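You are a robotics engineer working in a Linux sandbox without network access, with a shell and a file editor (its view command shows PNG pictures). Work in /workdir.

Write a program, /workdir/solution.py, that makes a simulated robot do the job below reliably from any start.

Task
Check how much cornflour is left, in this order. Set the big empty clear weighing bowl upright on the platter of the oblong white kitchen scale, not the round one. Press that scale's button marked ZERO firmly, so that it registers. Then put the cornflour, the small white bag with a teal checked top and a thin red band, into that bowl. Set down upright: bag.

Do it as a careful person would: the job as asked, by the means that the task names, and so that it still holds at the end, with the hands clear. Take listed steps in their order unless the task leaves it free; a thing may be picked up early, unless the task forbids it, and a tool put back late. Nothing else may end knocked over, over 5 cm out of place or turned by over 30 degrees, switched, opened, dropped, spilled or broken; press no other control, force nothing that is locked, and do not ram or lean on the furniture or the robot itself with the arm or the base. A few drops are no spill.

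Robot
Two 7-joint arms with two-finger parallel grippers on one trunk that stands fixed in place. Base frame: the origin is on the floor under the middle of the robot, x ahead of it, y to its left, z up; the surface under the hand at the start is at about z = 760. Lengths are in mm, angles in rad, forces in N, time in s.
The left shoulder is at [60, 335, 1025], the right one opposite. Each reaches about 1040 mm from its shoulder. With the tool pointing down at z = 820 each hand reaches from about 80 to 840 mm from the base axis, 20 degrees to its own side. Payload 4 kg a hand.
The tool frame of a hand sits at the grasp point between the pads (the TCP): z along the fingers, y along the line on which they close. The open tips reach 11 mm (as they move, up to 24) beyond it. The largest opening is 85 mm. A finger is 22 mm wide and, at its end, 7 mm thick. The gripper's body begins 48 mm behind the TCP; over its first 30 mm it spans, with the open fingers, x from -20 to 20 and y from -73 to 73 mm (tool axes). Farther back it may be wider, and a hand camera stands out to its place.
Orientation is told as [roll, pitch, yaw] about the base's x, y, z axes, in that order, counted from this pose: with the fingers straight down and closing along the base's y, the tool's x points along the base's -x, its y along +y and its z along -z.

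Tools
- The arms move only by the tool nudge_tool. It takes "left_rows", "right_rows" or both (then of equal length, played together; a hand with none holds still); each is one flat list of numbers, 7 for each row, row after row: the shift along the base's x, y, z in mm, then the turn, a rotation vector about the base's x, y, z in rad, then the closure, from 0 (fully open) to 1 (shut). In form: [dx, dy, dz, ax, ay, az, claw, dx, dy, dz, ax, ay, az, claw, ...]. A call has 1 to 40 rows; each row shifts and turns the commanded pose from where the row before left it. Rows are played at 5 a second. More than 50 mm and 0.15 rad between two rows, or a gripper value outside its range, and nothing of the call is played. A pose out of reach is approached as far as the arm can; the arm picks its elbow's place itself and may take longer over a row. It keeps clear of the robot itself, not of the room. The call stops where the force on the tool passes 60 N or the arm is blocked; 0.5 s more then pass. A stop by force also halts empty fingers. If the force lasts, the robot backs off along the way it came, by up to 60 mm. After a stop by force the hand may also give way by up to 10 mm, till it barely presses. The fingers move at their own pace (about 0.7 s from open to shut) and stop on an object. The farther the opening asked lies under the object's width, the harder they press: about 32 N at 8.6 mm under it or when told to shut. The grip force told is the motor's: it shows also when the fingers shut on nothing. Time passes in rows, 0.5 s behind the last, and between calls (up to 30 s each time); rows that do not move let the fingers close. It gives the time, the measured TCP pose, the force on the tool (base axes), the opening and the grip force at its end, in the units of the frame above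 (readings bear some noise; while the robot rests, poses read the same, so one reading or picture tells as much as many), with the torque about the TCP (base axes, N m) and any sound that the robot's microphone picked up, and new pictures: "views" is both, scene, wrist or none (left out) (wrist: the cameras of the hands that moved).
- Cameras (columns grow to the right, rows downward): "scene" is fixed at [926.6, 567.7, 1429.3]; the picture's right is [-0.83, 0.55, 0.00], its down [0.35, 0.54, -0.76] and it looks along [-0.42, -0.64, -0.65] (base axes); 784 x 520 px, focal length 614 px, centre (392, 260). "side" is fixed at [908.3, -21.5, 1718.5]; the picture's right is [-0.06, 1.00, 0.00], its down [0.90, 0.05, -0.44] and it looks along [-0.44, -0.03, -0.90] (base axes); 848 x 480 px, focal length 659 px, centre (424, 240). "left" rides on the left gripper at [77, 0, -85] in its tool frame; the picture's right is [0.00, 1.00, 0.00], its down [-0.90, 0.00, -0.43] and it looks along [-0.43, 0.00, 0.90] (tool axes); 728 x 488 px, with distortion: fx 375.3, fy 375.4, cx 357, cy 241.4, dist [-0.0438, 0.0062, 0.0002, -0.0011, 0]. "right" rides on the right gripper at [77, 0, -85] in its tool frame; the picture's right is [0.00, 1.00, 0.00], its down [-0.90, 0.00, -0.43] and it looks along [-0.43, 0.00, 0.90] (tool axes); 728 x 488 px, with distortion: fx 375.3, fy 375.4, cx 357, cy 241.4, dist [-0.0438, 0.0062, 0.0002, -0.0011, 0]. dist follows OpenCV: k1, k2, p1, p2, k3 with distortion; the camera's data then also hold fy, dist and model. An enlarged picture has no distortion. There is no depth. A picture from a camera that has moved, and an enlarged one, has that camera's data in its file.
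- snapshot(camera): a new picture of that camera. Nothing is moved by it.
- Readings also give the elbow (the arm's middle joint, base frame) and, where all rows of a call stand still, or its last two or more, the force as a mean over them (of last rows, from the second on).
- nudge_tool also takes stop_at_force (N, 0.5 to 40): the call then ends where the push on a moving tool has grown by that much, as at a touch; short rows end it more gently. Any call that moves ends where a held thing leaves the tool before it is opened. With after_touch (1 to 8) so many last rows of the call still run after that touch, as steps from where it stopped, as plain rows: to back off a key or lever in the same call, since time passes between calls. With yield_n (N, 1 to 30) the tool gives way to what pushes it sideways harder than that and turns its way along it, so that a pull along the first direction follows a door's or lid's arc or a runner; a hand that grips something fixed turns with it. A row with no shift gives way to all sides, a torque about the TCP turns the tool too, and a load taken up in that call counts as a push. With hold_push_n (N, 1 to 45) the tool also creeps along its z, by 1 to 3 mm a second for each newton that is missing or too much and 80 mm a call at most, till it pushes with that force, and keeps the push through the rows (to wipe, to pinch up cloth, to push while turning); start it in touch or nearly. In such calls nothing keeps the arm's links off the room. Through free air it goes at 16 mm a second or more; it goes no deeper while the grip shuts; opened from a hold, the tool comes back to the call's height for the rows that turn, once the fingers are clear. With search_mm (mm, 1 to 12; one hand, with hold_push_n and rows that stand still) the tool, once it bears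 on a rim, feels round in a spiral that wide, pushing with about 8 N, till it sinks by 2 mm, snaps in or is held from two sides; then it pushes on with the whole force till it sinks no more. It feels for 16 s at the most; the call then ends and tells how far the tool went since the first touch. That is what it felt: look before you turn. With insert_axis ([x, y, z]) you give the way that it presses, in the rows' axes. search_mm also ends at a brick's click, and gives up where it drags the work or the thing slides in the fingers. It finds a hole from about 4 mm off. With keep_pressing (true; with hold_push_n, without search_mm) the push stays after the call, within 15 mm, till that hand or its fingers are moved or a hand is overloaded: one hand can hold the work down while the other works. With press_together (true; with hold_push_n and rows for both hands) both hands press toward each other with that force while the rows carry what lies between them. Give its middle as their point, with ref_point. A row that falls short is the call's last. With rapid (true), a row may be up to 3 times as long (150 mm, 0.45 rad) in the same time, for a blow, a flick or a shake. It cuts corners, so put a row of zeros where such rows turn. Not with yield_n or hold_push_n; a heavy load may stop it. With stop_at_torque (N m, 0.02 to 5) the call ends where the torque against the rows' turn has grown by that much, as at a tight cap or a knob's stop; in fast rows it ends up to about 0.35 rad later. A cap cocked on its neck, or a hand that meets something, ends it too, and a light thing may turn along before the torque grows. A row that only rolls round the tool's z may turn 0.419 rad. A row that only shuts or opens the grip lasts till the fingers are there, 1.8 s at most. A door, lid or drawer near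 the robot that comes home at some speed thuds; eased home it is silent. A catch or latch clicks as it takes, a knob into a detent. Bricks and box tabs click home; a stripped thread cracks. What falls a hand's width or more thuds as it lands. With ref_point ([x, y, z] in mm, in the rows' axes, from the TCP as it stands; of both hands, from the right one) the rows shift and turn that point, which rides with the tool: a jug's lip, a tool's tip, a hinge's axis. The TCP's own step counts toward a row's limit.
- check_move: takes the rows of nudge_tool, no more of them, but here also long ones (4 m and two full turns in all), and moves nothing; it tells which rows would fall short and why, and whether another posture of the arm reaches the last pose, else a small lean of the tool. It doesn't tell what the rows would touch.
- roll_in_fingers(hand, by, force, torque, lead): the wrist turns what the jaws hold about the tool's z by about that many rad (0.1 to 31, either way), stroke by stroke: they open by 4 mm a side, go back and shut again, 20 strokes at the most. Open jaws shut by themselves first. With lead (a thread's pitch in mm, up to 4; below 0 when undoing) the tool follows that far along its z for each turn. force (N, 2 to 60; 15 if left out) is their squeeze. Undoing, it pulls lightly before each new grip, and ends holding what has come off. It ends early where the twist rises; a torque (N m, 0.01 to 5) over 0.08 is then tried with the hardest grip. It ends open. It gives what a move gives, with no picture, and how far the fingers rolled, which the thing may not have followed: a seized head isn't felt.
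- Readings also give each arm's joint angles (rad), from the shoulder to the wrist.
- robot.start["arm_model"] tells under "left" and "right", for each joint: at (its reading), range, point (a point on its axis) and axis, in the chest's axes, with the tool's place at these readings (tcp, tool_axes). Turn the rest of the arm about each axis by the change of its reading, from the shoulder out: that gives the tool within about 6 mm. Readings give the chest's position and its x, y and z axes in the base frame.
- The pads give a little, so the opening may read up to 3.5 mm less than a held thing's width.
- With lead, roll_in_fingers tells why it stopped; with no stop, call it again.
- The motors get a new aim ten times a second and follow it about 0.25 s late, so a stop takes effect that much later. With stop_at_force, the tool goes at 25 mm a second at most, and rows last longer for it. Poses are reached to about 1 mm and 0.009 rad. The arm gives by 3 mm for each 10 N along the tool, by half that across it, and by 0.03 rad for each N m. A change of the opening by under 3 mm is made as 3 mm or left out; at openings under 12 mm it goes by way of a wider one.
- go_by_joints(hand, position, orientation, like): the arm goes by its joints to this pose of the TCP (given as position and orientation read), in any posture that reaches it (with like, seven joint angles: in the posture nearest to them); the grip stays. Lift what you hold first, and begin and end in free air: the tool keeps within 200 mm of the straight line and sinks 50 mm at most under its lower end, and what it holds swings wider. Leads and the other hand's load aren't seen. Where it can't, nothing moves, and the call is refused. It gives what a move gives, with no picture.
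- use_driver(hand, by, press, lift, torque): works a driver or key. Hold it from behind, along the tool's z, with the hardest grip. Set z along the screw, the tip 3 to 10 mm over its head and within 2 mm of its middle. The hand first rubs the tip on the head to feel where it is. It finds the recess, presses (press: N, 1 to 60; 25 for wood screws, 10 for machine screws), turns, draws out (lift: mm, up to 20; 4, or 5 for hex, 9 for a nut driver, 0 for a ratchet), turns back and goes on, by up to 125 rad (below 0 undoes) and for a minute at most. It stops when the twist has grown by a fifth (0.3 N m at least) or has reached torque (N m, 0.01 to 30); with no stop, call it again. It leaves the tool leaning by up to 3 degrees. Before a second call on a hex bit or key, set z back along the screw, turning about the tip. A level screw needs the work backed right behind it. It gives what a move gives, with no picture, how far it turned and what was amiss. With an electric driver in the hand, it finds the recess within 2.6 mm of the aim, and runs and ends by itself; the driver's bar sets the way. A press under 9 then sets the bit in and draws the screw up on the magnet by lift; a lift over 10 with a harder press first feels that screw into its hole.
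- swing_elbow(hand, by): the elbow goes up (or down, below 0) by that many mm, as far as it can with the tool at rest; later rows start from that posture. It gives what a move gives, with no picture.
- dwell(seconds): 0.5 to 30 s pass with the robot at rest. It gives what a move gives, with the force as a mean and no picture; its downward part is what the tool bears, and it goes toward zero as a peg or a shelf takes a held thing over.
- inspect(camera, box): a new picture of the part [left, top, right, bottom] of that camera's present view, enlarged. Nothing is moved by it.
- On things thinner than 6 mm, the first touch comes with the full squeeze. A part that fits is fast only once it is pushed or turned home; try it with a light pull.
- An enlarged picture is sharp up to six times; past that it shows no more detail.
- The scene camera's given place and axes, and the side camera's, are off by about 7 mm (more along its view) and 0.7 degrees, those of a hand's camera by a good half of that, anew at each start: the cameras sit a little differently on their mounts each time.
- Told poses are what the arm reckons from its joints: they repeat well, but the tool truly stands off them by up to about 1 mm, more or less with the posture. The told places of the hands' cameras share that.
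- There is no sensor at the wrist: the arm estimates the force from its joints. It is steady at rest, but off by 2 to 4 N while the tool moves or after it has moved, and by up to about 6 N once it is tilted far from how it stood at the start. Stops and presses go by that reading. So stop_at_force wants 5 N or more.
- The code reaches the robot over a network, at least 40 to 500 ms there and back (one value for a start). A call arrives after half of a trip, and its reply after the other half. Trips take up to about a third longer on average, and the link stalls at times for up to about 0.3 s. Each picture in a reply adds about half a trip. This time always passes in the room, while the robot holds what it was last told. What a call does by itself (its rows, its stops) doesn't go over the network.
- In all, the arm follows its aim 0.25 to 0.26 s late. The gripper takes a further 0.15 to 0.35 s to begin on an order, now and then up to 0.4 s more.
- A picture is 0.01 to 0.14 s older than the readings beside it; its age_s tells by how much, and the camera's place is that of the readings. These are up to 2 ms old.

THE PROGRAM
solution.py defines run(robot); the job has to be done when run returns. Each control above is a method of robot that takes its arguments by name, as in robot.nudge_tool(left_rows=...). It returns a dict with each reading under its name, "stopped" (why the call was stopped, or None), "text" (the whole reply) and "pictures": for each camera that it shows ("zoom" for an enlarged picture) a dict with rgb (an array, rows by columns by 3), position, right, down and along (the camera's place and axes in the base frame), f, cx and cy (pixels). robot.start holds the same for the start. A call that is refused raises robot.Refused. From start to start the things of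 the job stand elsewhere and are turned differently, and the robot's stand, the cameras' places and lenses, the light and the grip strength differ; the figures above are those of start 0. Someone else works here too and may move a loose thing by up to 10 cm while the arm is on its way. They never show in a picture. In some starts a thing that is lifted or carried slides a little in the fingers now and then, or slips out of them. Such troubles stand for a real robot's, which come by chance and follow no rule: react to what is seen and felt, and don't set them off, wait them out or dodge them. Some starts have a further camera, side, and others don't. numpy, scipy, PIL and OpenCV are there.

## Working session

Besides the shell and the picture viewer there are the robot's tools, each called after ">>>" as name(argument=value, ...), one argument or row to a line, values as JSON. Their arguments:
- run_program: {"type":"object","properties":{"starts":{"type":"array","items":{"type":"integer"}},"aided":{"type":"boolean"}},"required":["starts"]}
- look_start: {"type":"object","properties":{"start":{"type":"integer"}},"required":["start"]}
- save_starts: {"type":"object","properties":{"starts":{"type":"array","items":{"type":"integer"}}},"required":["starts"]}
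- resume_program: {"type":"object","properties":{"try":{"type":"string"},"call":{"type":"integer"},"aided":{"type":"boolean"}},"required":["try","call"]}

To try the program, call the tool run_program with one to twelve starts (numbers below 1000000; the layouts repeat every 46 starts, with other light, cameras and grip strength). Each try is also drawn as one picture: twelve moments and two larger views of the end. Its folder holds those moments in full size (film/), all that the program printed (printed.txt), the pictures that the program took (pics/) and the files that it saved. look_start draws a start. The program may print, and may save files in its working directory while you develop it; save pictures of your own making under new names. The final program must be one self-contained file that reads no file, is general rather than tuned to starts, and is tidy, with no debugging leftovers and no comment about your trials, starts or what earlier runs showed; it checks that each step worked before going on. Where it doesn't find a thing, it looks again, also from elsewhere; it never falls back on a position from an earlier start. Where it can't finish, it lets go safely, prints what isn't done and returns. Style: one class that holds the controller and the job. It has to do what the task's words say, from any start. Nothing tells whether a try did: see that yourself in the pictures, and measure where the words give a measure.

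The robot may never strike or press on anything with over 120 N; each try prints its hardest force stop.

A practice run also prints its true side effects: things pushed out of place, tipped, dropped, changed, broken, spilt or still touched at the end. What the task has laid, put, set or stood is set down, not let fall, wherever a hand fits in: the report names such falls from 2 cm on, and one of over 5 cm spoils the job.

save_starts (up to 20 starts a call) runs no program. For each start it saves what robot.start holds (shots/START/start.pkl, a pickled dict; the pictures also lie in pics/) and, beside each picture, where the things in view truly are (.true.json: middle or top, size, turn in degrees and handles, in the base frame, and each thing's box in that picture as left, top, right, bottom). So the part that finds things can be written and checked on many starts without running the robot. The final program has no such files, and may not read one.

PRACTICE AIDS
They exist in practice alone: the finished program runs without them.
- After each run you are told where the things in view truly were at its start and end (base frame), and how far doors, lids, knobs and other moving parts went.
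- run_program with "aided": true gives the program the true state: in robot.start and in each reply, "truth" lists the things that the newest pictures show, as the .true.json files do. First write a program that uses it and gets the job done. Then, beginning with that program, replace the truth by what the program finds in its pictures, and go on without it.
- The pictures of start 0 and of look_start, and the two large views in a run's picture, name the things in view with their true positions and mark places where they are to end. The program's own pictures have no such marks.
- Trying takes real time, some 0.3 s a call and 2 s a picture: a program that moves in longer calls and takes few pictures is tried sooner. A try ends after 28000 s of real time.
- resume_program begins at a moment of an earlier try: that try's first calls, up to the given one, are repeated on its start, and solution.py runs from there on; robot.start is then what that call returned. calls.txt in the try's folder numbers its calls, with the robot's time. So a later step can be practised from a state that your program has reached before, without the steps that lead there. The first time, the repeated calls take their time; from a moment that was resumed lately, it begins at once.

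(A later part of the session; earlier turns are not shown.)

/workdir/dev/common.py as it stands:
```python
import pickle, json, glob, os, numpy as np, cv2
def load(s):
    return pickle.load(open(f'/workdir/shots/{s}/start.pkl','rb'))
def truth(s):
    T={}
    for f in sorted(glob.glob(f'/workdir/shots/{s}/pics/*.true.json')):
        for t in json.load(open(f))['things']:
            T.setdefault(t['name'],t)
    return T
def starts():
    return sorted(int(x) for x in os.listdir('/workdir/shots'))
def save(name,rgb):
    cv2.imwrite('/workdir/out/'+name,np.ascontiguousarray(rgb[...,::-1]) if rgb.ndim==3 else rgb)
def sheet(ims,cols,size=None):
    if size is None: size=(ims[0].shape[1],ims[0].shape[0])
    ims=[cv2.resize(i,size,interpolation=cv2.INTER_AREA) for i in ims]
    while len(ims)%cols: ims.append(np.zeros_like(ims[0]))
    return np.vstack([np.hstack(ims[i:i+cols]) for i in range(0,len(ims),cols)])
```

View /workdir/out/sc0.png

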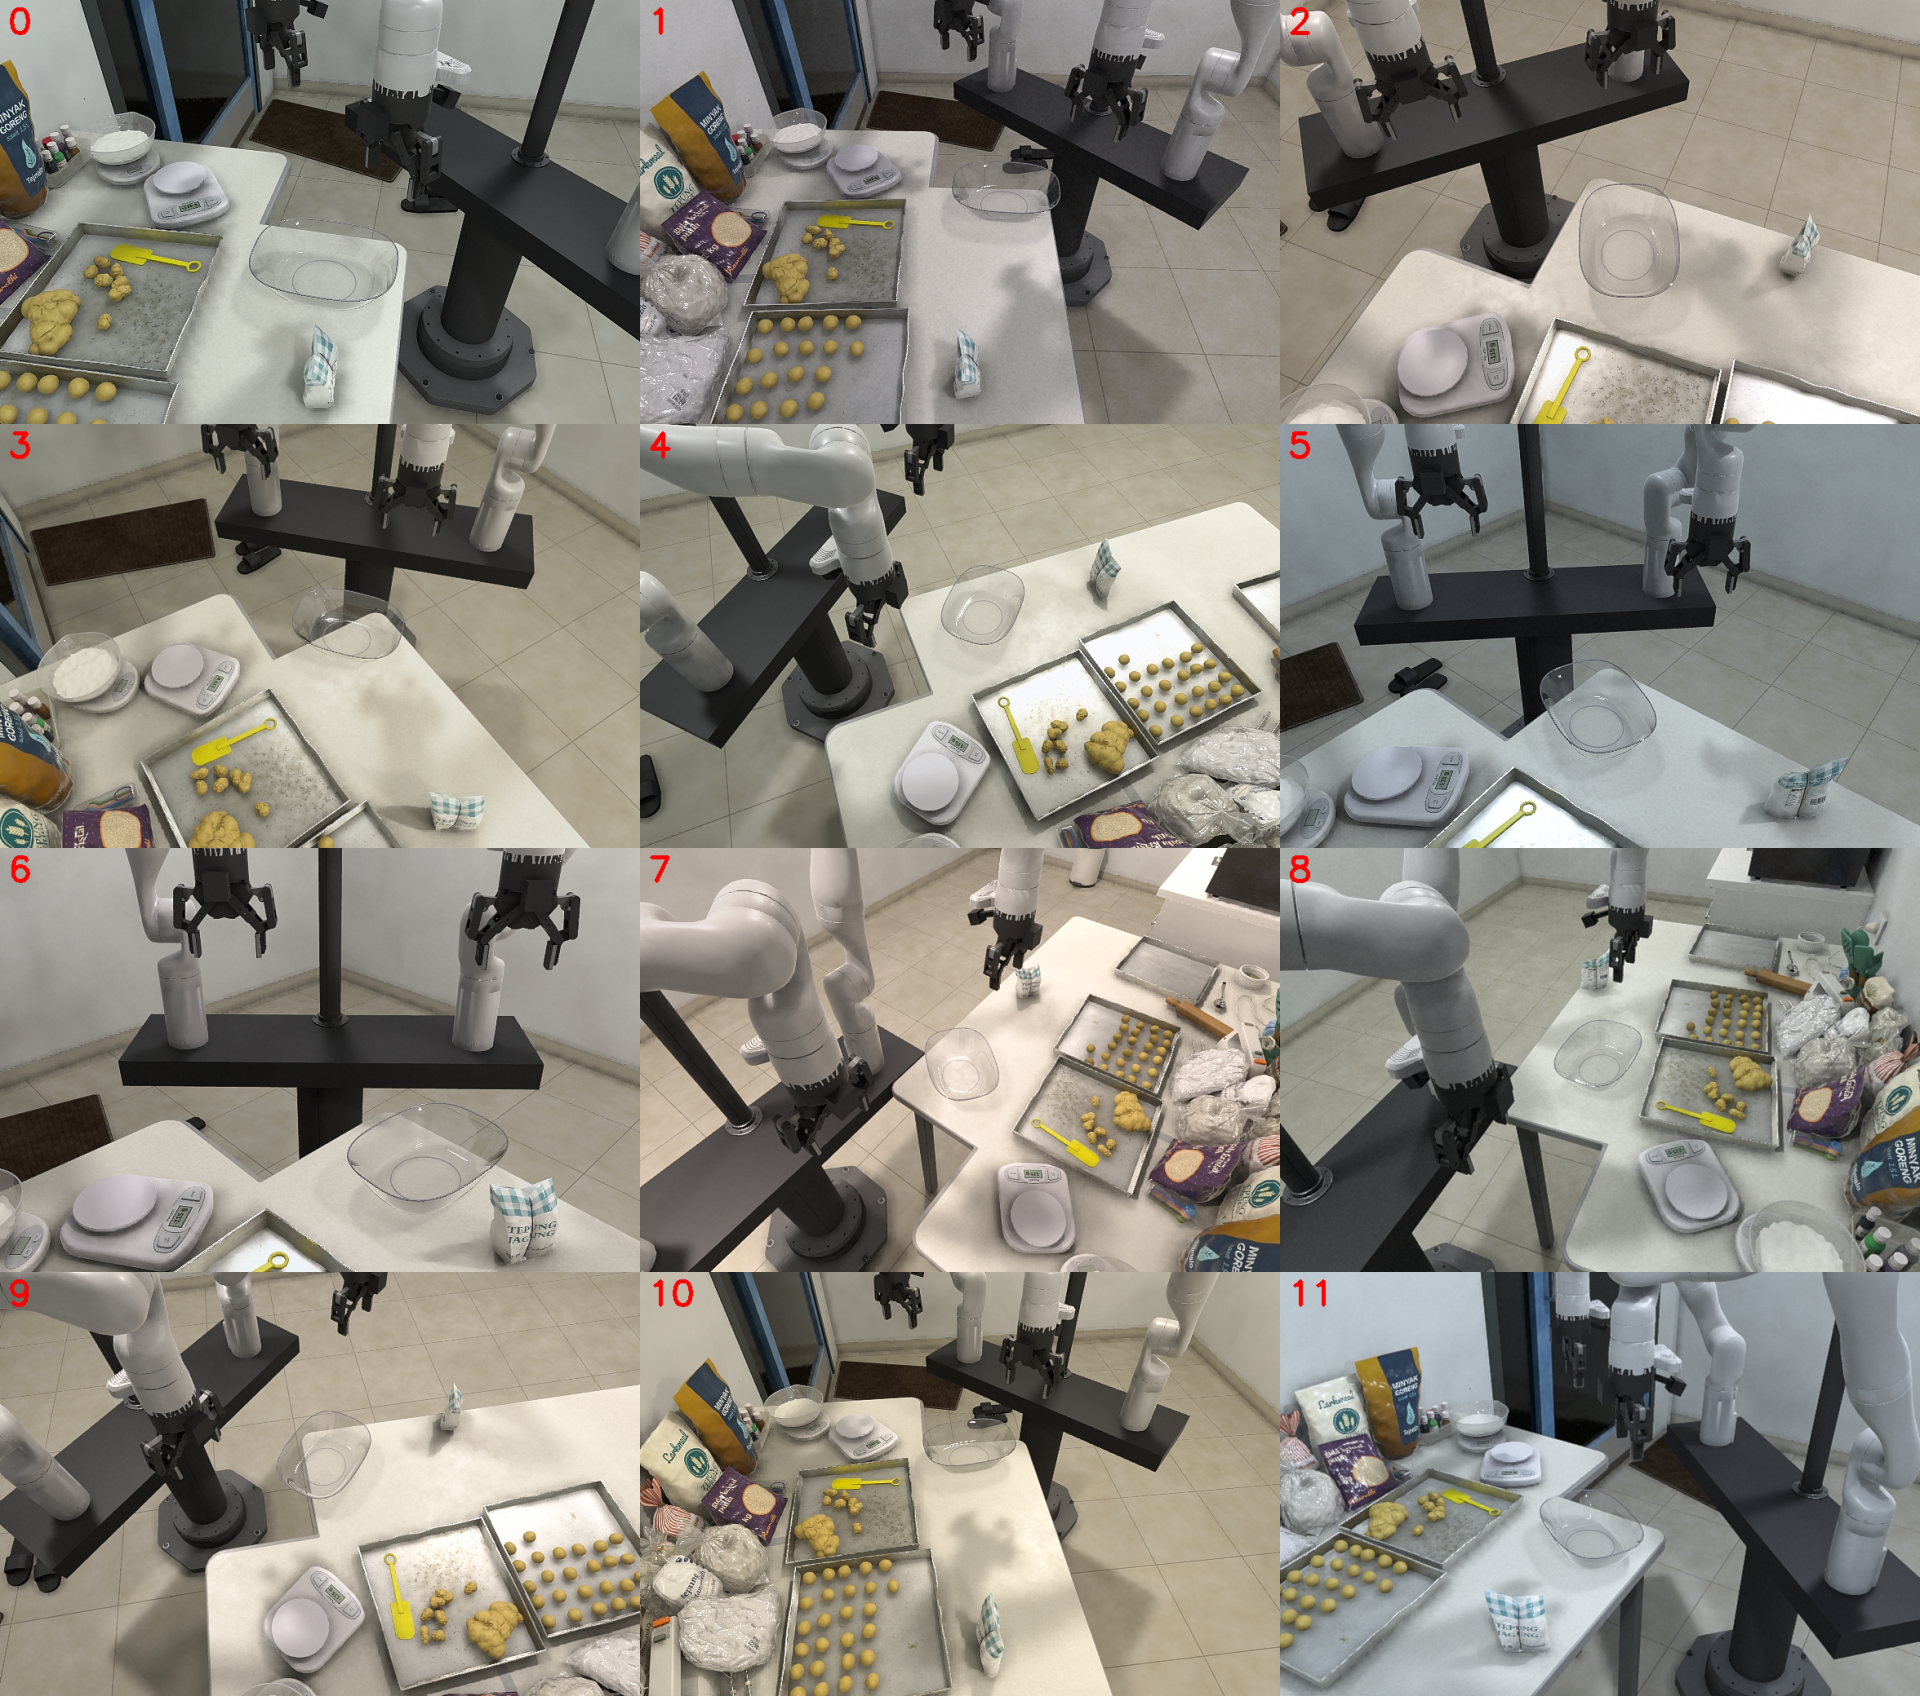

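View /workdir/out/sc1.png

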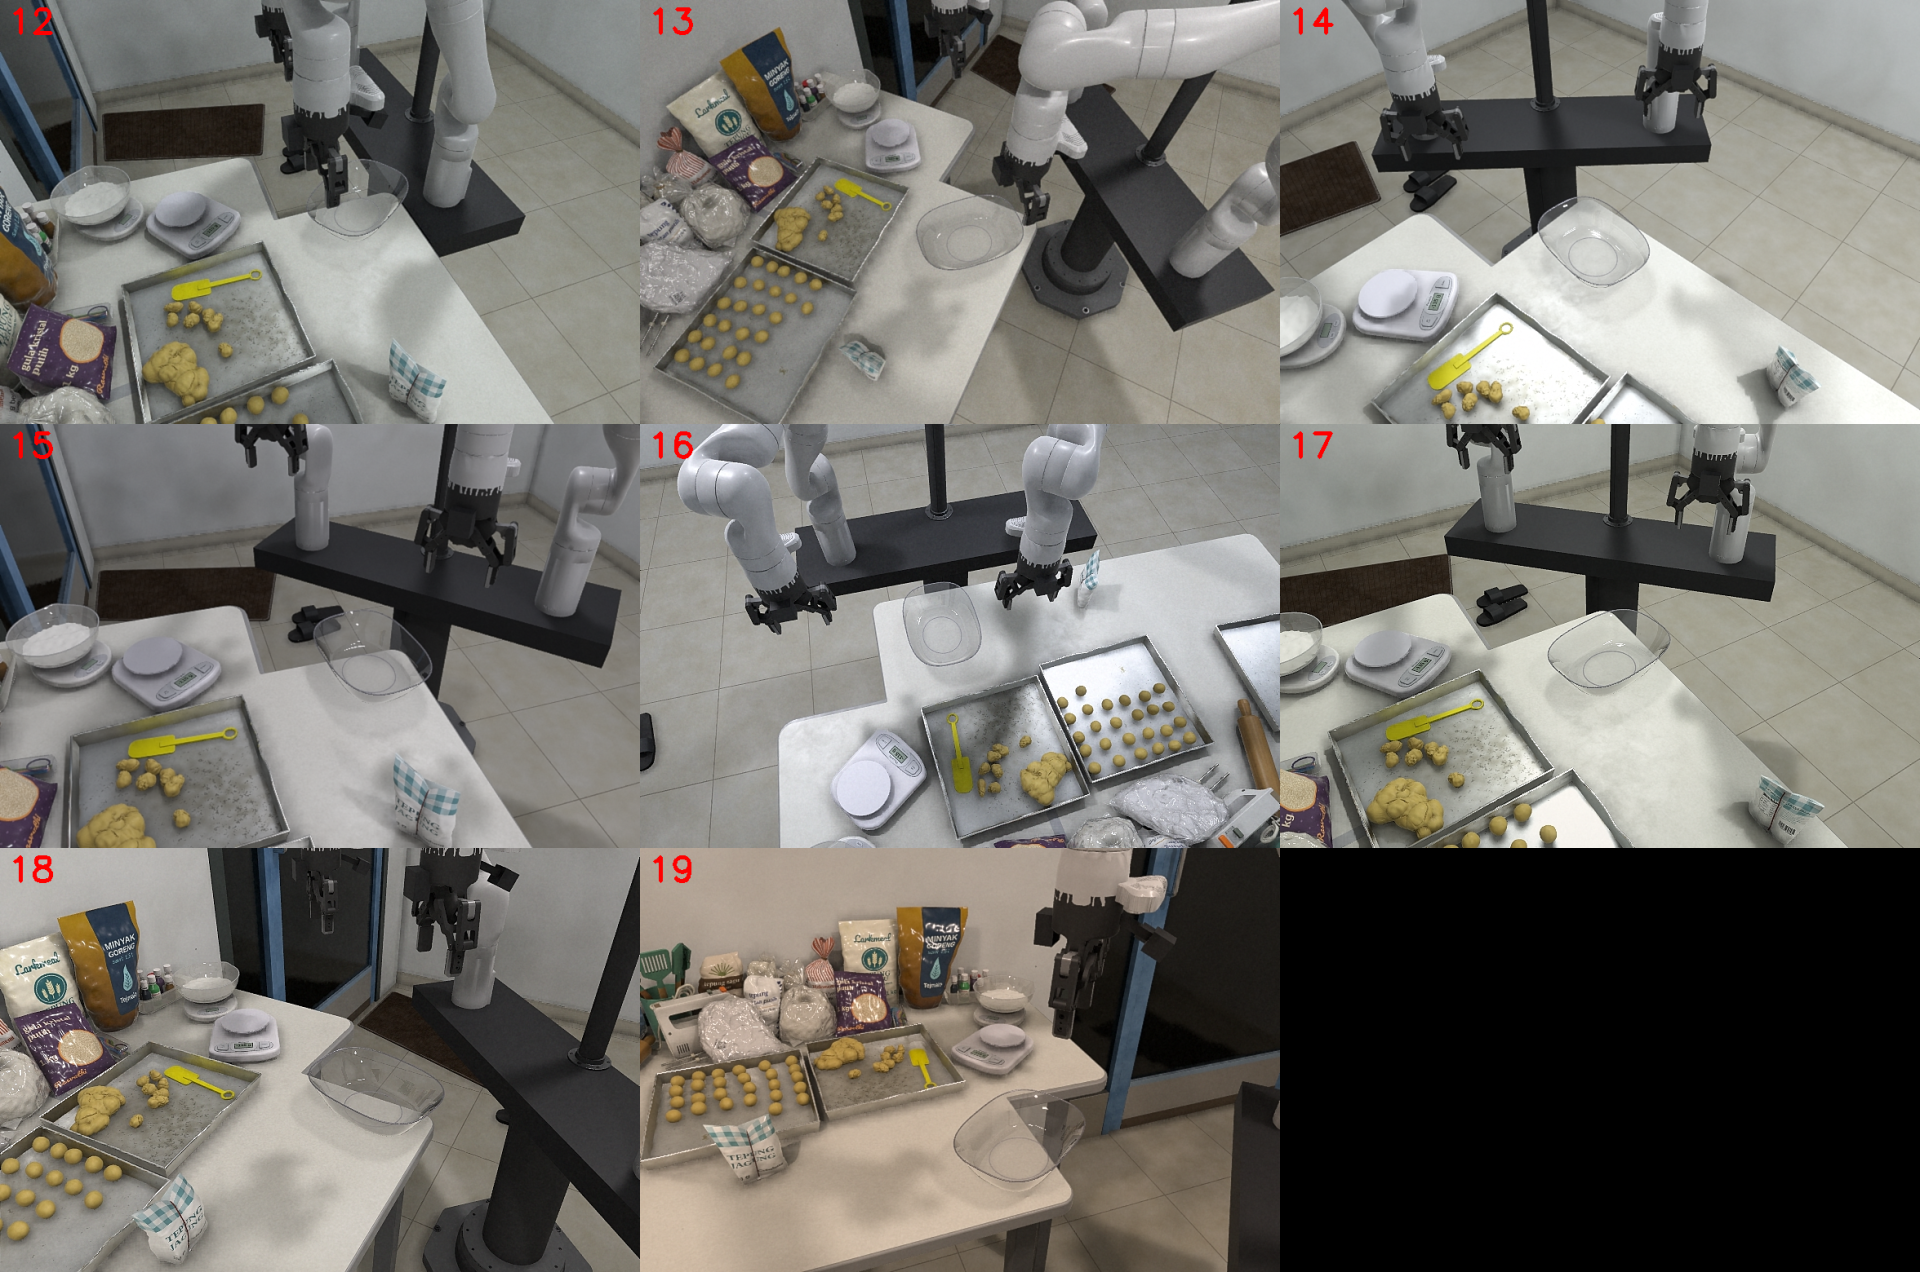

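>>> save_starts(
  starts=[20,21,22,23,24,25,26,27,28,29,30,31,32,33,34,35,36,37,38,39],
)

```text
shots/20: start.pkl, pics/000_scene.true.json, pics/000_right.true.json, pics/000_left.true.json, pics/000_side.true.json
shots/21: start.pkl, pics/000_scene.true.json, pics/000_right.true.json, pics/000_left.true.json, pics/000_side.true.json
shots/22: start.pkl, pics/000_scene.true.json, pics/000_right.true.json, pics/000_left.true.json, pics/000_side.true.json
shots/23: start.pkl, pics/000_scene.true.json, pics/000_right.true.json, pics/000_left.true.json, pics/000_side.true.json
shots/24: start.pkl, pics/000_scene.true.json, pics/000_right.true.json, pics/000_left.true.json, pics/000_side.true.json
shots/25: start.pkl, pics/000_scene.true.json, pics/000_right.true.json, pics/000_left.true.json, pics/000_side.true.json
shots/26: start.pkl, pics/000_scene.true.json, pics/000_right.true.json, pics/000_left.true.json, pics/000_side.true.json
shots/27: start.pkl, pics/000_scene.true.json, pics/000_right.true.json, pics/000_left.true.json, pics/000_side.true.json
shots/28: start.pkl, pics/000_scene.true.json, pics/000_right.true.json, pics/000_left.true.json, pics/000_side.true.json
shots/29: start.pkl, pics/000_scene.true.json, pics/000_right.true.json, pics/000_left.true.json, pics/000_side.true.json
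shots/30: start.pkl, pics/000_scene.true.json, pics/000_right.true.json, pics/000_left.true.json, pics/000_side.true.json
shots/31: start.pkl, pics/000_scene.true.json, pics/000_right.true.json, pics/000_left.true.json, pics/000_side.true.json
shots/32: start.pkl, pics/000_scene.true.json, pics/000_right.true.json, pics/000_left.true.json, pics/000_side.true.json
shots/33: start.pkl, pics/000_scene.true.json, pics/000_right.true.json, pics/000_left.true.json, pics/000_side.true.json
shots/34: start.pkl, pics/000_scene.true.json, pics/000_right.true.json, pics/000_left.true.json, pics/000_side.true.json
shots/35: start.pkl, pics/000_scene.true.json, pics/000_right.true.json, pics/000_left.true.json, pics/000_side.true.json
shots/36: start.pkl, pics/000_scene.true.json, pics/000_right.true.json, pics/000_left.true.json, pics/000_side.true.json
shots/37: start.pkl, pics/000_scene.true.json, pics/000_right.true.json, pics/000_left.true.json, pics/000_side.true.json
shots/38: start.pkl, pics/000_scene.true.json, pics/000_right.true.json, pics/000_left.true.json, pics/000_side.true.json
shots/39: start.pkl, pics/000_scene.true.json, pics/000_right.true.json, pics/000_left.true.json, pics/000_side.true.json
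```

>>> save_starts(
  starts=[40,41,42,43,44,45,46,47,53,54,58,62],
)

```text
shots/40: start.pkl, pics/000_scene.true.json, pics/000_right.true.json, pics/000_left.true.json, pics/000_side.true.json
shots/41: start.pkl, pics/000_scene.true.json, pics/000_right.true.json, pics/000_left.true.json, pics/000_side.true.json
shots/42: start.pkl, pics/000_scene.true.json, pics/000_right.true.json, pics/000_left.true.json, pics/000_side.true.json
shots/43: start.pkl, pics/000_scene.true.json, pics/000_right.true.json, pics/000_left.true.json, pics/000_side.true.json
shots/44: start.pkl, pics/000_scene.true.json, pics/000_right.true.json, pics/000_left.true.json, pics/000_side.true.json
shots/45: start.pkl, pics/000_scene.true.json, pics/000_right.true.json, pics/000_left.true.json, pics/000_side.true.json
shots/46: start.pkl, pics/000_scene.true.json, pics/000_right.true.json, pics/000_left.true.json, pics/000_side.true.json
shots/47: start.pkl, pics/000_scene.true.json, pics/000_right.true.json, pics/000_left.true.json, pics/000_side.true.json
shots/53: start.pkl, pics/000_scene.true.json, pics/000_right.true.json, pics/000_left.true.json, pics/000_side.true.json
shots/54: start.pkl, pics/000_scene.true.json, pics/000_right.true.json, pics/000_left.true.json, pics/000_side.true.json
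shots/58: start.pkl, pics/000_scene.true.json, pics/000_right.true.json, pics/000_left.true.json, pics/000_side.true.json
shots/62: start.pkl, pics/000_scene.true.json, pics/000_right.true.json, pics/000_left.true.json, pics/000_side.true.json
```

```bash
cd /workdir/dev; python3 -c "
from common import *
for s in starts():
    d=load(s);T=truth(s)
    b=T['weighing bowl'];g=T['cornflour bag'];p=T['scale platter'];z=T.get('scale zero button',{'centre':[0,0,0]})
    # room frame from platter
    a=np.radians(p['yaw']+90);R=np.array([[np.cos(a),np.sin(a)],[-np.sin(a),np.cos(a)]])
    f=lambda c:np.round(R@(np.array(c[:2])-p['top'][:2])).astype(int).tolist()
    print(s,'plat',p['top'],p['yaw'],'bowl',b['centre'][:2],b['yaw'],'bag',g['centre'][:2],g['yaw'],'| room',f(b['centre']),f(g['centre']),f(z['centre']),'L',[round(x) for x in d['left_position']],'R',[round(x) for x in d['right_position']])
"
```

```text
0 plat [700.0, -321.0, 800.0] -135.0 bowl [590.0, 69.0] 134.0 bag [712.0, 244.0] -117.0 | room [-354, 198] [-391, 408] [-89, 54] L [524, 144, 1012] R [505, -200, 1031]
1 plat [700.0, -250.0, 800.0] -135.0 bowl [523.0, 116.0] -49.0 bag [892.0, 373.0] -118.0 | room [-384, 134] [-305, 576] [-89, 54] L [468, 275, 1038] R [439, -136, 1042]
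2 plat [665.0, -286.0, 800.0] -135.0 bowl [582.0, 100.0] 157.0 bag [723.0, 380.0] 138.0 | room [-332, 214] [-430, 512] [-91, 54] L [431, 161, 1064] R [425, -175, 1077]
3 plat [700.0, -321.0, 800.0] -135.0 bowl [511.0, 18.0] 85.0 bag [876.0, 286.0] 115.0 | room [-373, 106] [-305, 554] [-89, 54] L [445, 115, 1066] R [396, -233, 1099]
4 plat [665.0, -356.0, 800.0] -135.0 bowl [599.0, 84.0] 91.0 bag [851.0, 321.0] -40.0 | room [-358, 264] [-347, 610] [-90, 53] L [439, 139, 1100] R [507, -195, 1039]
5 plat [700.0, -250.0, 800.0] -135.0 bowl [589.0, 110.0] 20.0 bag [809.0, 417.0] -73.0 | room [-333, 176] [-395, 549] [-89, 54] L [508, 314, 1010] R [439, -136, 1111]
6 plat [665.0, -286.0, 800.0] -135.0 bowl [565.0, 158.0] 133.0 bag [709.0, 260.0] 123.0 | room [-385, 243] [-355, 417] [-91, 54] L [470, 272, 1080] R [437, -142, 1085]
7 plat [672.0, 218.0, 800.0] -90.0 bowl [311.0, 443.0] 140.0 bag [281.0, 860.0] 76.0 | room [-361, 225] [-391, 642] [-90, 53] L [387, 493, 1111] R [374, 42, 1096]
8 plat [672.0, 218.0, 800.0] -90.0 bowl [378.0, 506.0] -95.0 bag [229.0, 884.0] -132.0 | room [-294, 288] [-443, 666] [-90, 53] L [415, 573, 1022] R [372, 51, 1012]
9 plat [700.0, -250.0, 800.0] -135.0 bowl [513.0, 101.0] -85.0 bag [703.0, 401.0] 126.0 | room [-380, 116] [-458, 462] [-89, 54] L [463, 285, 1059] R [431, -160, 1061]
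10 plat [665.0, -286.0, 800.0] -135.0 bowl [536.0, 37.0] 142.0 bag [942.0, 397.0] 59.0 | room [-320, 137] [-287, 679] [-91, 54] L [513, 180, 1043] R [490, -235, 1067]
11 plat [665.0, -286.0, 800.0] -135.0 bowl [547.0, 116.0] -77.0 bag [731.0, 367.0] -179.0 | room [-368, 201] [-415, 508] [-91, 54] L [499, 215, 1051] R [516, -174, 1036]
12 plat [672.0, 218.0, 800.0] -90.0 bowl [292.0, 339.0] 35.0 bag [381.0, 768.0] 133.0 | room [-380, 121] [-291, 550] [-90, 53] L [444, 521, 1058] R [372, 64, 1009]
13 plat [665.0, -286.0, 800.0] -135.0 bowl [564.0, 118.0] 1.0 bag [854.0, 327.0] -35.0 | room [-357, 214] [-300, 567] [-91, 54] L [504, 201, 1029] R [500, -214, 1040]
14 plat [665.0, -286.0, 800.0] -135.0 bowl [561.0, 121.0] -144.0 bag [882.0, 449.0] -149.0 | room [-361, 214] [-366, 673] [-91, 54] L [466, 279, 1069] R [515, -174, 1026]
15 plat [700.0, -321.0, 800.0] -135.0 bowl [510.0, 53.0] -126.0 bag [785.0, 259.0] 98.0 | room [-399, 130] [-350, 470] [-89, 54] L [508, 192, 1030] R [406, -216, 1096]
16 plat [772.0, -332.0, 800.0] -90.0 bowl [423.0, -92.0] -179.0 bag [383.0, 320.0] -10.0 | room [-349, 240] [-389, 652] [-90, 54] L [538, 74, 1017] R [505, -372, 1039]
17 plat [700.0, -321.0, 800.0] -135.0 bowl [605.0, 132.0] -34.0 bag [890.0, 467.0] -110.0 | room [-387, 253] [-423, 692] [-89, 54] L [467, 277, 1039] R [426, -172, 1090]
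18 plat [665.0, -286.0, 800.0] -135.0 bowl [474.0, 57.0] 123.0 bag [839.0, 278.0] -115.0 | room [-378, 107] [-276, 522] [-91, 54] L [432, 158, 1105] R [500, -212, 1042]
19 plat [700.0, -321.0, 800.0] -135.0 bowl [523.0, 33.0] 79.0 bag [906.0, 274.0] -107.0 | room [-375, 125] [-275, 566] [-89, 54] L [442, 126, 1104] R [494, -228, 1014]
20 plat [672.0, 218.0, 800.0] -90.0 bowl [333.0, 328.0] -9.0 bag [322.0, 706.0] -121.0 | room [-339, 110] [-350, 488] [-90, 53] L [413, 563, 1111] R [374, 41, 1053]
21 plat [672.0, 218.0, 800.0] -90.0 bowl [301.0, 487.0] 68.0 bag [301.0, 848.0] 104.0 | room [-371, 269] [-371, 630] [-90, 53] L [452, 602, 1036] R [374, 35, 1063]
22 plat [665.0, -286.0, 800.0] -135.0 bowl [563.0, 122.0] -170.0 bag [964.0, 434.0] -103.0 | room [-361, 216] [-298, 721] [-91, 54] L [499, 215, 1040] R [511, -185, 1027]
23 plat [665.0, -356.0, 800.0] -135.0 bowl [472.0, 50.0] 41.0 bag [792.0, 335.0] -120.0 | room [-424, 151] [-399, 578] [-90, 53] L [424, 178, 1091] R [430, -163, 1073]
24 plat [672.0, 218.0, 800.0] -90.0 bowl [254.0, 526.0] 95.0 bag [422.0, 556.0] -70.0 | room [-418, 308] [-250, 338] [-90, 53] L [514, 532, 1021] R [376, 12, 1092]
25 plat [665.0, -286.0, 800.0] -135.0 bowl [525.0, 101.0] -95.0 bag [766.0, 374.0] 43.0 | room [-373, 175] [-395, 538] [-91, 54] L [487, 240, 1034] R [438, -141, 1070]
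26 plat [722.0, -282.0, 800.0] -90.0 bowl [371.0, -37.0] -21.0 bag [385.0, 297.0] -32.0 | room [-351, 245] [-337, 579] [-90, 53] L [429, 166, 1058] R [486, -244, 1025]
27 plat [665.0, -286.0, 800.0] -135.0 bowl [573.0, 88.0] 50.0 bag [796.0, 326.0] 74.0 | room [-330, 199] [-340, 525] [-91, 54] L [497, 219, 1058] R [431, -160, 1071]
28 plat [672.0, 218.0, 800.0] -90.0 bowl [285.0, 443.0] 44.0 bag [307.0, 792.0] 129.0 | room [-387, 225] [-365, 574] [-90, 54] L [446, 554, 1097] R [369, 68, 1076]
29 plat [665.0, -286.0, 800.0] -135.0 bowl [576.0, 152.0] 67.0 bag [739.0, 330.0] -140.0 | room [-373, 247] [-383, 488] [-91, 54] L [417, 193, 1079] R [508, -193, 1026]
30 plat [700.0, -250.0, 800.0] -135.0 bowl [703.0, 283.0] -134.0 bag [905.0, 419.0] -84.0 | room [-375, 379] [-328, 618] [-89, 54] L [484, 249, 1068] R [451, -90, 1052]
31 plat [665.0, -356.0, 800.0] -135.0 bowl [651.0, 118.0] -54.0 bag [810.0, 369.0] 32.0 | room [-345, 325] [-410, 615] [-90, 53] L [426, 173, 1098] R [433, -153, 1101]
32 plat [665.0, -286.0, 800.0] -135.0 bowl [592.0, 117.0] 80.0 bag [803.0, 251.0] 160.0 | room [-337, 233] [-282, 477] [-91, 54] L [518, 164, 1042] R [489, -236, 1066]
33 plat [735.0, -286.0, 800.0] -135.0 bowl [706.0, 153.0] 126.0 bag [796.0, 320.0] 149.0 | room [-331, 290] [-385, 472] [-90, 54] L [491, 232, 1047] R [500, -213, 1049]
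34 plat [665.0, -356.0, 800.0] -135.0 bowl [552.0, -30.0] 55.0 bag [929.0, 408.0] -93.0 | room [-310, 151] [-354, 727] [-90, 53] L [524, 143, 1034] R [426, -173, 1105]
35 plat [672.0, 218.0, 800.0] -90.0 bowl [332.0, 434.0] -24.0 bag [335.0, 907.0] -64.0 | room [-340, 216] [-337, 689] [-90, 53] L [390, 482, 1111] R [368, 75, 1021]
36 plat [665.0, -286.0, 800.0] -135.0 bowl [518.0, 74.0] 51.0 bag [769.0, 395.0] -109.0 | room [-359, 151] [-408, 555] [-91, 54] L [504, 204, 1038] R [435, -150, 1096]
37 plat [665.0, -286.0, 800.0] -135.0 bowl [499.0, 38.0] -147.0 bag [853.0, 533.0] 66.0 | room [-346, 112] [-446, 712] [-91, 54] L [428, 169, 1104] R [514, -176, 1021]
38 plat [665.0, -286.0, 800.0] -135.0 bowl [517.0, 39.0] -122.0 bag [925.0, 411.0] 37.0 | room [-334, 125] [-309, 677] [-91, 54] L [481, 254, 1054] R [506, -199, 1004]
39 plat [665.0, -286.0, 800.0] -135.0 bowl [588.0, 100.0] -54.0 bag [755.0, 307.0] -124.0 | room [-327, 218] [-356, 483] [-91, 54] L [492, 231, 1053] R [441, -132, 1080]
40 plat [722.0, -382.0, 800.0] -90.0 bowl [405.0, -201.0] 176.0 bag [333.0, 314.0] 101.0 | room [-317, 181] [-389, 696] [-90, 53] L [376, 3, 1020] R [435, -324, 1066]
41 plat [700.0, -250.0, 800.0] -135.0 bowl [535.0, 103.0] -143.0 bag [824.0, 385.0] 128.0 | room [-366, 133] [-361, 537] [-89, 54] L [420, 187, 1068] R [510, -186, 1034]
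42 plat [665.0, -286.0, 800.0] -135.0 bowl [632.0, 174.0] 47.0 bag [784.0, 460.0] -121.0 | room [-349, 302] [-443, 612] [-91, 54] L [479, 258, 1026] R [447, -110, 1109]
43 plat [665.0, -286.0, 800.0] -135.0 bowl [479.0, 46.0] 87.0 bag [687.0, 192.0] -145.0 | room [-366, 103] [-322, 354] [-91, 54] L [516, 174, 1042] R [482, -251, 1072]
44 plat [672.0, 218.0, 800.0] -90.0 bowl [308.0, 532.0] 169.0 bag [273.0, 875.0] -79.0 | room [-364, 314] [-399, 657] [-90, 53] L [422, 464, 1111] R [376, 18, 1110]
45 plat [700.0, -321.0, 800.0] -135.0 bowl [542.0, -5.0] 155.0 bag [952.0, 437.0] -128.0 | room [-335, 112] [-358, 714] [-89, 54] L [522, 152, 1014] R [506, -199, 1010]
46 plat [700.0, -321.0, 800.0] -135.0 bowl [590.0, 69.0] 134.0 bag [712.0, 244.0] -117.0 | room [-354, 198] [-391, 408] [-89, 54] L [424, 178, 1086] R [464, -283, 1103]
47 plat [700.0, -250.0, 800.0] -135.0 bowl [523.0, 116.0] -49.0 bag [892.0, 373.0] -118.0 | room [-384, 134] [-305, 576] [-89, 54] L [492, 232, 1063] R [436, -145, 1070]
53 plat [672.0, 218.0, 800.0] -90.0 bowl [311.0, 443.0] 140.0 bag [281.0, 860.0] 76.0 | room [-361, 225] [-391, 642] [-90, 53] L [327, 486, 1088] R [370, 70, 982]
54 plat [672.0, 218.0, 800.0] -90.0 bowl [378.0, 506.0] -95.0 bag [229.0, 884.0] -132.0 | room [-294, 288] [-443, 666] [-90, 53] L [427, 585, 1096] R [377, 4, 1002]
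58 plat [672.0, 218.0, 800.0] -90.0 bowl [292.0, 339.0] 35.0 bag [381.0, 768.0] 133.0 | room [-380, 121] [-291, 550] [-90, 54] L [416, 525, 1107] R [375, 34, 1005]
62 plat [772.0, -332.0, 800.0] -90.0 bowl [423.0, -92.0] -179.0 bag [383.0, 320.0] -10.0 | room [-349, 240] [-389, 652] [-90, 53] L [518, 164, 1034] R [458, -293, 1093]
```

```bash
cd /workdir/dev; python3 -c "
from common import *
rows=[]
for s in range(46):
    T=truth(s);g=T['cornflour bag'];p=T['scale platter'];b=T['weighing bowl']
    L=np.array([60,335]);Rr=np.array([60,-335])
    v=np.array(g['centre'][:2])-L;rel=(g['yaw']-np.degrees(np.arctan2(v[1],v[0]))+90)%180-90
    n=np.linalg.norm
    rows.append((round(n(v)),s,round(rel),'platL',round(n(p['top'][:2]-L)),'platR',round(n(p['top'][:2]-Rr)),'bowlL',round(n(b['centre'][:2]-L)),'bowlR',round(n(b['centre'][:2]-Rr))))
for r in sorted(rows):print(*r)
T=truth(11)
for n in T: print(n,{k:v for k,v in T[n].items() if k in('centre','size','yaw','foot_top_z','top')})
T=truth(7)
for n in T: print(n,{k:v for k,v in T[n].items() if k in('centre','size','yaw','foot_top_z','top')})
"
cat > base.py <<'E'
import numpy as np, cv2, pickle, json
from scipy.spatial.transform import Rotation as Rot
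R0=np.diag([-1.,1,-1])
def rz(a): return Rot.from_rotvec([0,0,a]).as_matrix()
def toolR(az,tilt,spin=0.):
    """tool leaning by tilt, pointing toward azimuth az; camera on top (spin 0)"""
    return rz(az)@Rot.from_rotvec([0,-tilt,0]).as_matrix()@np.diag([1.,-1,-1])@rz(spin)
class H:
    def __init__(s,robot):
        s.r=robot;s.last=robot.start;s.claw={'left':0,'right':0};s.n=0
    def pose(s,h):
        return np.array(s.last[h+'_position']),Rot.from_euler('xyz',s.last[h+'_orientation']).as_matrix()@R0
    def move(s,h,p=None,R=None,claw=None,step=40,ast=.14,**kw):
        p0,Ra=s.pose(h)
        p=p0 if p is None else np.array(p,float);R=Ra if R is None else R
        if claw is not None:s.claw[h]=claw
        w=Rot.from_matrix(R@Ra.T).as_rotvec();d=p-p0
        n=int(max(1,np.ceil(np.linalg.norm(d)/step),np.ceil(np.linalg.norm(w)/ast)))
        row=list(d/n)+list(w/n)+[s.claw[h]]
        while n>0:
            k=min(n,40);n-=k
            s.last=s.r.nudge_tool(**{h+'_rows':[float(x) for x in row*k]},**kw)
            if s.last['stopped']:print('STOP',s.last['stopped']);break
        p1,R1=s.pose(h)
        print(h,'to',np.round(p),'err',np.round(p1-p,1),round(np.linalg.norm(Rot.from_matrix(R@R1.T).as_rotvec()),3),'F',s.last[h+'_contact_force'],'w',s.last[h+'_grip_width'],'q',s.last[h+'_joint angles'],'t',s.last['time'])
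        return s.last
    def look(s,h,target,az,tilt,dist,spin=0):
        R=toolR(az,tilt,spin);al=R@np.array([-.431,0,.9024])
        cam=np.array(target)-dist*al
        return s.move(h,cam-R@np.array([77,0,-85.]),R)
    def snap(s,c,name,box=None):
        r=s.r.snapshot(camera=c) if box is None else s.r.inspect(camera=c,box=[int(b) for b in box])
        p=list(r['pictures'].values())[0]
        pickle.dump(dict(p,truth=r.get('truth')),open(name+'.pkl','wb'))
        return p
def thing(r,n):
    return [t for t in r['truth'] if t['name']==n][0]
def proj(p,X):
    d=np.atleast_2d(X)-p['position'];z=d@p['along'];x=d@p['right']/z;y=d@p['down']/z
    if p.get('dist') is not None:
        k1,k2,p1,p2,k3=p['dist'];r2=x*x+y*y;k=1+k1*r2+k2*r2*r2
        x,y=x*k+2*p1*x*y+p2*(r2+2*x*x),y*k+p1*(r2+2*y*y)+2*p2*x*y
    return np.stack([p['cx']+p['f']*x,p['cy']+p.get('fy',p['f'])*y],1)
E
cat > e1.py <<'E'
def run(robot):
    h=H(robot);d=np.radians
    print([a for a in dir(robot) if not a.startswith('_')])
    print(robot.start.keys())
    print(robot.start['truth'][0])
    r=robot.snapshot(camera='scene');print(r.keys(),r['text'])
    h.snap('scene','grip0',[400,0,600,260]);h.snap('side','grip1',[500,60,700,250])
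    for hand in('left','right'):
        p,R=h.pose(hand)
        r=robot.check_move(**{hand+'_rows':[0,0,0,0,0,1.5,0,0,0,0,0,0,1.5,0]});print(r['text'])
        r=robot.check_move(**{hand+'_rows':[0,0,0,0,0,-1.5,0,0,0,0,0,0,-1.5,0]});print(r['text']);print({k:v for k,v in r.items() if k!='text'})
    h.move('left',R=rz(1.5)@R0);print(h.last['text'])
    h.move('right',R=rz(-1.5)@R0)
E
cat base.py e1.py > ../solution.py
```

```text
274 40 -75 platL 976 platR 664 bowlL 637 bowlR 370
323 16 -7 platL 976 platR 712 bowlL 560 bowlR 437
327 26 -25 platL 905 platR 664 bowlL 485 bowlR 431
424 24 79 platL 623 platR 825 bowlL 272 bowlR 883
454 20 4 platL 623 platR 825 bowlL 273 bowlR 717
519 28 67 platL 623 platR 825 bowlL 250 bowlR 810
539 12 80 platL 623 platR 825 bowlL 232 bowlR 713
567 21 39 platL 623 platR 825 bowlL 285 bowlR 857
570 7 9 platL 623 platR 825 bowlL 273 bowlR 817
574 8 -25 platL 623 platR 825 bowlL 361 bowlR 899
580 44 33 platL 623 platR 825 bowlL 317 bowlR 902
635 35 52 platL 623 platR 825 bowlL 289 bowlR 816
643 43 48 platL 867 platR 607 bowlL 509 bowlR 566
646 9 -60 platL 867 platR 646 bowlL 510 bowlR 629
653 6 -50 platL 867 platR 607 bowlL 535 bowlR 706
658 0 71 platL 916 platR 640 bowlL 593 bowlR 666
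665 2 -46 platL 867 platR 607 bowlL 572 bowlR 679
672 11 -2 platL 867 platR 607 bowlL 534 bowlR 664
679 29 40 platL 867 platR 607 bowlL 547 bowlR 710
696 39 58 platL 867 platR 607 bowlL 578 bowlR 684
707 25 40 platL 867 platR 607 bowlL 521 bowlR 637
712 36 66 platL 867 platR 607 bowlL 527 bowlR 614
729 15 -76 platL 916 platR 640 bowlL 531 bowlR 594
732 23 60 platL 918 platR 605 bowlL 501 bowlR 564
735 42 49 platL 867 platR 607 bowlL 594 bowlR 766
736 27 75 platL 867 platR 607 bowlL 569 bowlR 665
736 33 -30 platL 917 platR 677 bowlL 671 bowlR 810
748 32 -14 platL 867 platR 607 bowlL 575 bowlR 698
751 31 29 platL 918 platR 605 bowlL 630 bowlR 745
753 5 -79 platL 867 platR 646 bowlL 575 bowlR 691
766 41 -56 platL 867 platR 646 bowlL 529 bowlR 646
781 18 69 platL 867 platR 607 bowlL 499 bowlR 570
791 4 -39 platL 918 platR 605 bowlL 595 bowlR 683
794 13 -34 platL 867 platR 607 bowlL 549 bowlR 678
817 3 -62 platL 916 platR 640 bowlL 551 bowlR 573
817 37 52 platL 867 platR 607 bowlL 530 bowlR 576
830 14 23 platL 867 platR 607 bowlL 545 bowlR 677
833 1 59 platL 867 platR 646 bowlL 512 bowlR 646
840 17 61 platL 916 platR 640 bowlL 582 bowlR 718
848 19 77 platL 916 platR 640 bowlL 553 bowlR 591
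849 30 -90 platL 867 platR 646 bowlL 645 bowlR 892
868 38 32 platL 867 platR 607 bowlL 544 bowlR 591
872 34 82 platL 918 platR 605 bowlL 613 bowlR 579
884 10 55 platL 867 platR 607 bowlL 562 bowlR 604
898 45 45 platL 916 platR 640 bowlL 590 bowlR 584
909 22 71 platL 867 platR 607 bowlL 546 bowlR 680
weighing bowl {'centre': [547.0, 116.0, 793.0], 'size': [249.0, 182.0, 65.0], 'yaw': -77.0, 'foot_top_z': [760.0, 825.0]}
scale platter {'top': [665.0, -286.0, 800.0], 'size': [80.0, 80.0], 'yaw': -135.0}
scale zero button {'centre': [639.0, -184.0, 787.0]}
cornflour bag {'centre': [731.0, 367.0, 822.0], 'size': [100.0, 55.0, 124.0], 'yaw': -179.0, 'foot_top_z': [760.0, 884.0]}
scale bowl {'top': [547.0, 116.0, 764.0], 'size': [125.0, 91.0], 'yaw': -77.0}
kitchen scale {'centre': [672.0, -253.0, 780.0], 'size': [155.0, 187.0, 40.0], 'yaw': 171.0, 'foot_top_z': [760.0, 800.0]}
scale power button {'centre': [726.0, -198.0, 787.0]}
round scale tare button {'centre': [720.0, -375.0, 782.0]}
spatula {'centre': [786.0, -110.0, 766.0], 'size': [184.0, 41.0, 8.0], 'yaw': -48.0, 'foot_top_z': [762.0, 770.0]}
round scale power button {'centre': [746.0, -374.0, 782.0]}
flour bowl {'centre': [735.0, -463.0, 816.0], 'size': [166.0, 166.0, 56.0], 'yaw': -130.0, 'foot_top_z': [788.0, 844.0]}
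dough piece {'centre': [857.0, -115.0, 771.0]}
round scale {'centre': [734.0, -441.0, 774.0], 'size': [136.0, 162.0, 28.0], 'yaw': -179.0, 'foot_top_z': [760.0, 788.0]}
weighing bowl {'centre': [311.0, 443.0, 793.0], 'size': [249.0, 182.0, 65.0], 'yaw': 140.0, 'foot_top_z': [760.0, 825.0]}
scale platter {'top': [672.0, 218.0, 800.0], 'size': [80.0, 80.0], 'yaw': -90.0}
scale zero button {'centre': [582.0, 271.0, 787.0]}
cornflour bag {'centre': [281.0, 860.0, 822.0], 'size': [100.0, 55.0, 124.0], 'yaw': 76.0, 'foot_top_z': [760.0, 884.0]}
scale bowl {'top': [311.0, 443.0, 764.0], 'size': [125.0, 91.0], 'yaw': 140.0}
dough piece {'centre': [655.0, 520.0, 772.0]}
spatula {'centre': [634.0, 428.0, 766.0], 'size': [184.0, 41.0, 8.0], 'yaw': -3.0, 'foot_top_z': [762.0, 770.0]}
dough ball {'centre': [582.0, 694.0, 773.0]}
work tray {'centre': [658.0, 519.0, 774.0], 'size': [292.0, 291.0, 28.0], 'yaw': -86.0, 'foot_top_z': [760.0, 788.0]}
```

>>> run_program(
  starts=[0],
  aided=true,
)

```text
start 0: the program ran to its end; ended at 6 s after 9 calls; force stops 0; side effects: none; picture: runs/004_start0/film.png
truly, at the start (base frame, mm): weighing bowl middle [590.0, 69.0, 793.0], turned 134.0 degrees; scale platter top [700.0, -321.0, 800.0], turned -135.0 degrees; scale zero button middle [675.0, -220.0, 787.0], slid to -0.0 (shut 0.0, open 2.0); cornflour bag middle [712.0, 244.0, 822.0], turned -117.0 degrees; scale bowl top [590.0, 69.0, 764.0], turned 134.0 degrees; kitchen scale middle [707.0, -288.0, 780.0], turned 171.0 degrees; scale power button middle [761.0, -233.0, 787.0], slid to -0.0 (shut 0.0, open 2.0); round scale tare button middle [756.0, -410.0, 782.0], slid to -0.0 (shut 0.0, open 2.0); spatula middle [821.0, -146.0, 766.0], turned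 -48.0 degrees; round scale power button middle [782.0, -410.0, 782.0], slid to -0.0 (shut 0.0, open 2.0)
truly, at the end (base frame, mm): weighing bowl middle [590.0, 69.0, 793.0], turned 134.0 degrees; scale platter top [700.0, -321.0, 800.0], turned -135.0 degrees; scale zero button middle [675.0, -220.0, 787.0], slid to -0.0 (shut 0.0, open 2.0); cornflour bag middle [712.0, 244.0, 822.0], turned -117.0 degrees; scale bowl top [590.0, 69.0, 764.0], turned 134.0 degrees; kitchen scale middle [707.0, -288.0, 780.0], turned 171.0 degrees; scale power button middle [761.0, -233.0, 787.0], slid to -0.0 (shut 0.0, open 2.0); round scale tare button middle [756.0, -410.0, 782.0], slid to -0.0 (shut 0.0, open 2.0); spatula middle [821.0, -146.0, 766.0], turned -48.0 degrees; round scale power button middle [782.0, -410.0, 782.0], slid to -0.0 (shut 0.0, open 2.0)
truly, parts that move: scale zero button slides from 0 (shut) to 2 (open) mm: -0 at the start, -0 to -0 on the way, -0 at the end; scale power button slides from 0 (shut) to 2 (open) mm: -0 at the start, -0 to -0 on the way, -0 at the end; round scale tare button slides from 0 (shut) to 2 (open) mm: -0 at the start, -0 to -0 on the way, -0 at the end; round scale power button slides from 0 (shut) to 2 (open) mm: -0 at the start, -0 to -0 on the way, -0 at the end
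'yaw': 134.0, 'tilt': 0, 'foot_top_z': [760.0, 825.0]}, {'name': 'scale platter', 'top': [700.0, -321.0, 800.0], 'size': [80.0, 80.0], 'yaw': -135.0}, {'name': 'scale zero button', 'centre': [675.0, -220.0, 787.0], 'handles': [[674.0, -220.0, 789.0]], 'moves': 'slides', 'axis': [0.0, 0.0, -1.0], 'now': -0.0, 'shut_open': [0.0, 2.0]}, {'name': 'cornflour bag', 'centre': [712.0, 244.0, 822.0], 'size': [100.0, 55.0, 124.0], 'yaw': -117.0, 'tilt': 0, 'foot_top_z': [760.0, 884.0]}, {'name': 'scale bowl', 'top': [590.0, 69.0, 764.0], 'size': [125.0, 91.0], 'yaw': 134.0}, {'name': 'kitchen scale', 'centre': [707.0, -288.0, 780.0], 'size': [155.0, 187.0, 40.0], 'yaw': 171.0, 'tilt': 0, 'foot_top_z': [760.0, 800.0]}, {'name': 'scale power button', 'centre': [761.0, -233.0, 787.0], 'handles': [[762.0, -233.0, 789.0]], 'moves': 'slides', 'axis': [0.0, 0.0, -1.0], 'now': -0.0, 'shut_open': [0.0, 2.0]}, {'name': 'round scale tare button', 'centre': [756.0, -410.0, 782.0], 'handles': [[756.0, -410.0, 784.0]], 'moves': 'slides', 'axis': [0.0, 0.0, -1.0], 'now': -0.0, 'shut_open': [0.0, 2.0]}, {'name': 'spatula', 'centre': [821.0, -146.0, 766.0], 'size': [184.0, 41.0, 8.0], 'yaw': -48.0, 'tilt': 0, 'foot_top_z': [762.0, 770.0]}, {'name': 'round scale power button', 'centre': [782.0, -410.0, 782.0], 'handles': [[782.0, -410.0, 784.0]], 'moves': 'slides', 'axis': [0.0, 0.0, -1.0], 'now': -0.0, 'shut_open': [0.0, 2.0]}], 'pictures': {}}
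left to [ 524.  144. 1012.] err [-0.5 -0.1 -0.1] 0.003 F [-2.1, -3.0, -1.6] w 85.2 q [0.194, 0.504, -0.305, 1.326, 0.147, 1.335, 1.141] t 3.3
time: 3.3
left_position: [523.4, 143.9, 1011.9]
left_orientation: [0.002, 0.002, 1.501]
left_contact_force: [-2.1, -3.0, -1.6]
left_torque: [0.31, -0.33, 0.04]
left_grip_width: 85.2
left_finger_force: 0.1
left_joint angles: [0.194, 0.504, -0.305, 1.326, 0.147, 1.335, 1.141]
left_elbow: [258.9, 297.2, 1393.9]
right_position: [505.1, -200.2, 1031.4]
right_orientation: [0.0, 0.0, 0.0]
right_contact_force: [-0.1, 0.5, -0.1]
right_torque: [0.0, -0.05, -0.01]
right_grip_width: 85.2
right_finger_force: 0.0
right_joint angles: [-0.278, 0.546, -0.944, 1.4, 0.44, 1.415, 2.48]
right_elbow: [263.8, -397.0, 1387.1]
left joints allow a turn about the tool's z of: [2.618, -5.236]
chest position: [0.0, 0.1, 1024.8]
chest axes: [[1.0, 0.0, 0.0], [0.0, 1.0, 0.0], [0.0, 0.0, 1.0]]
right to [ 505. -200. 1031.] err [ 0.  -0.4 -0.5] 0.004 F [-1.7, 0.4, -1.6] w 85.2 q [-0.086, 0.443, -0.567, 1.412, 0.237, 1.351, 1.152] t 6.0
```

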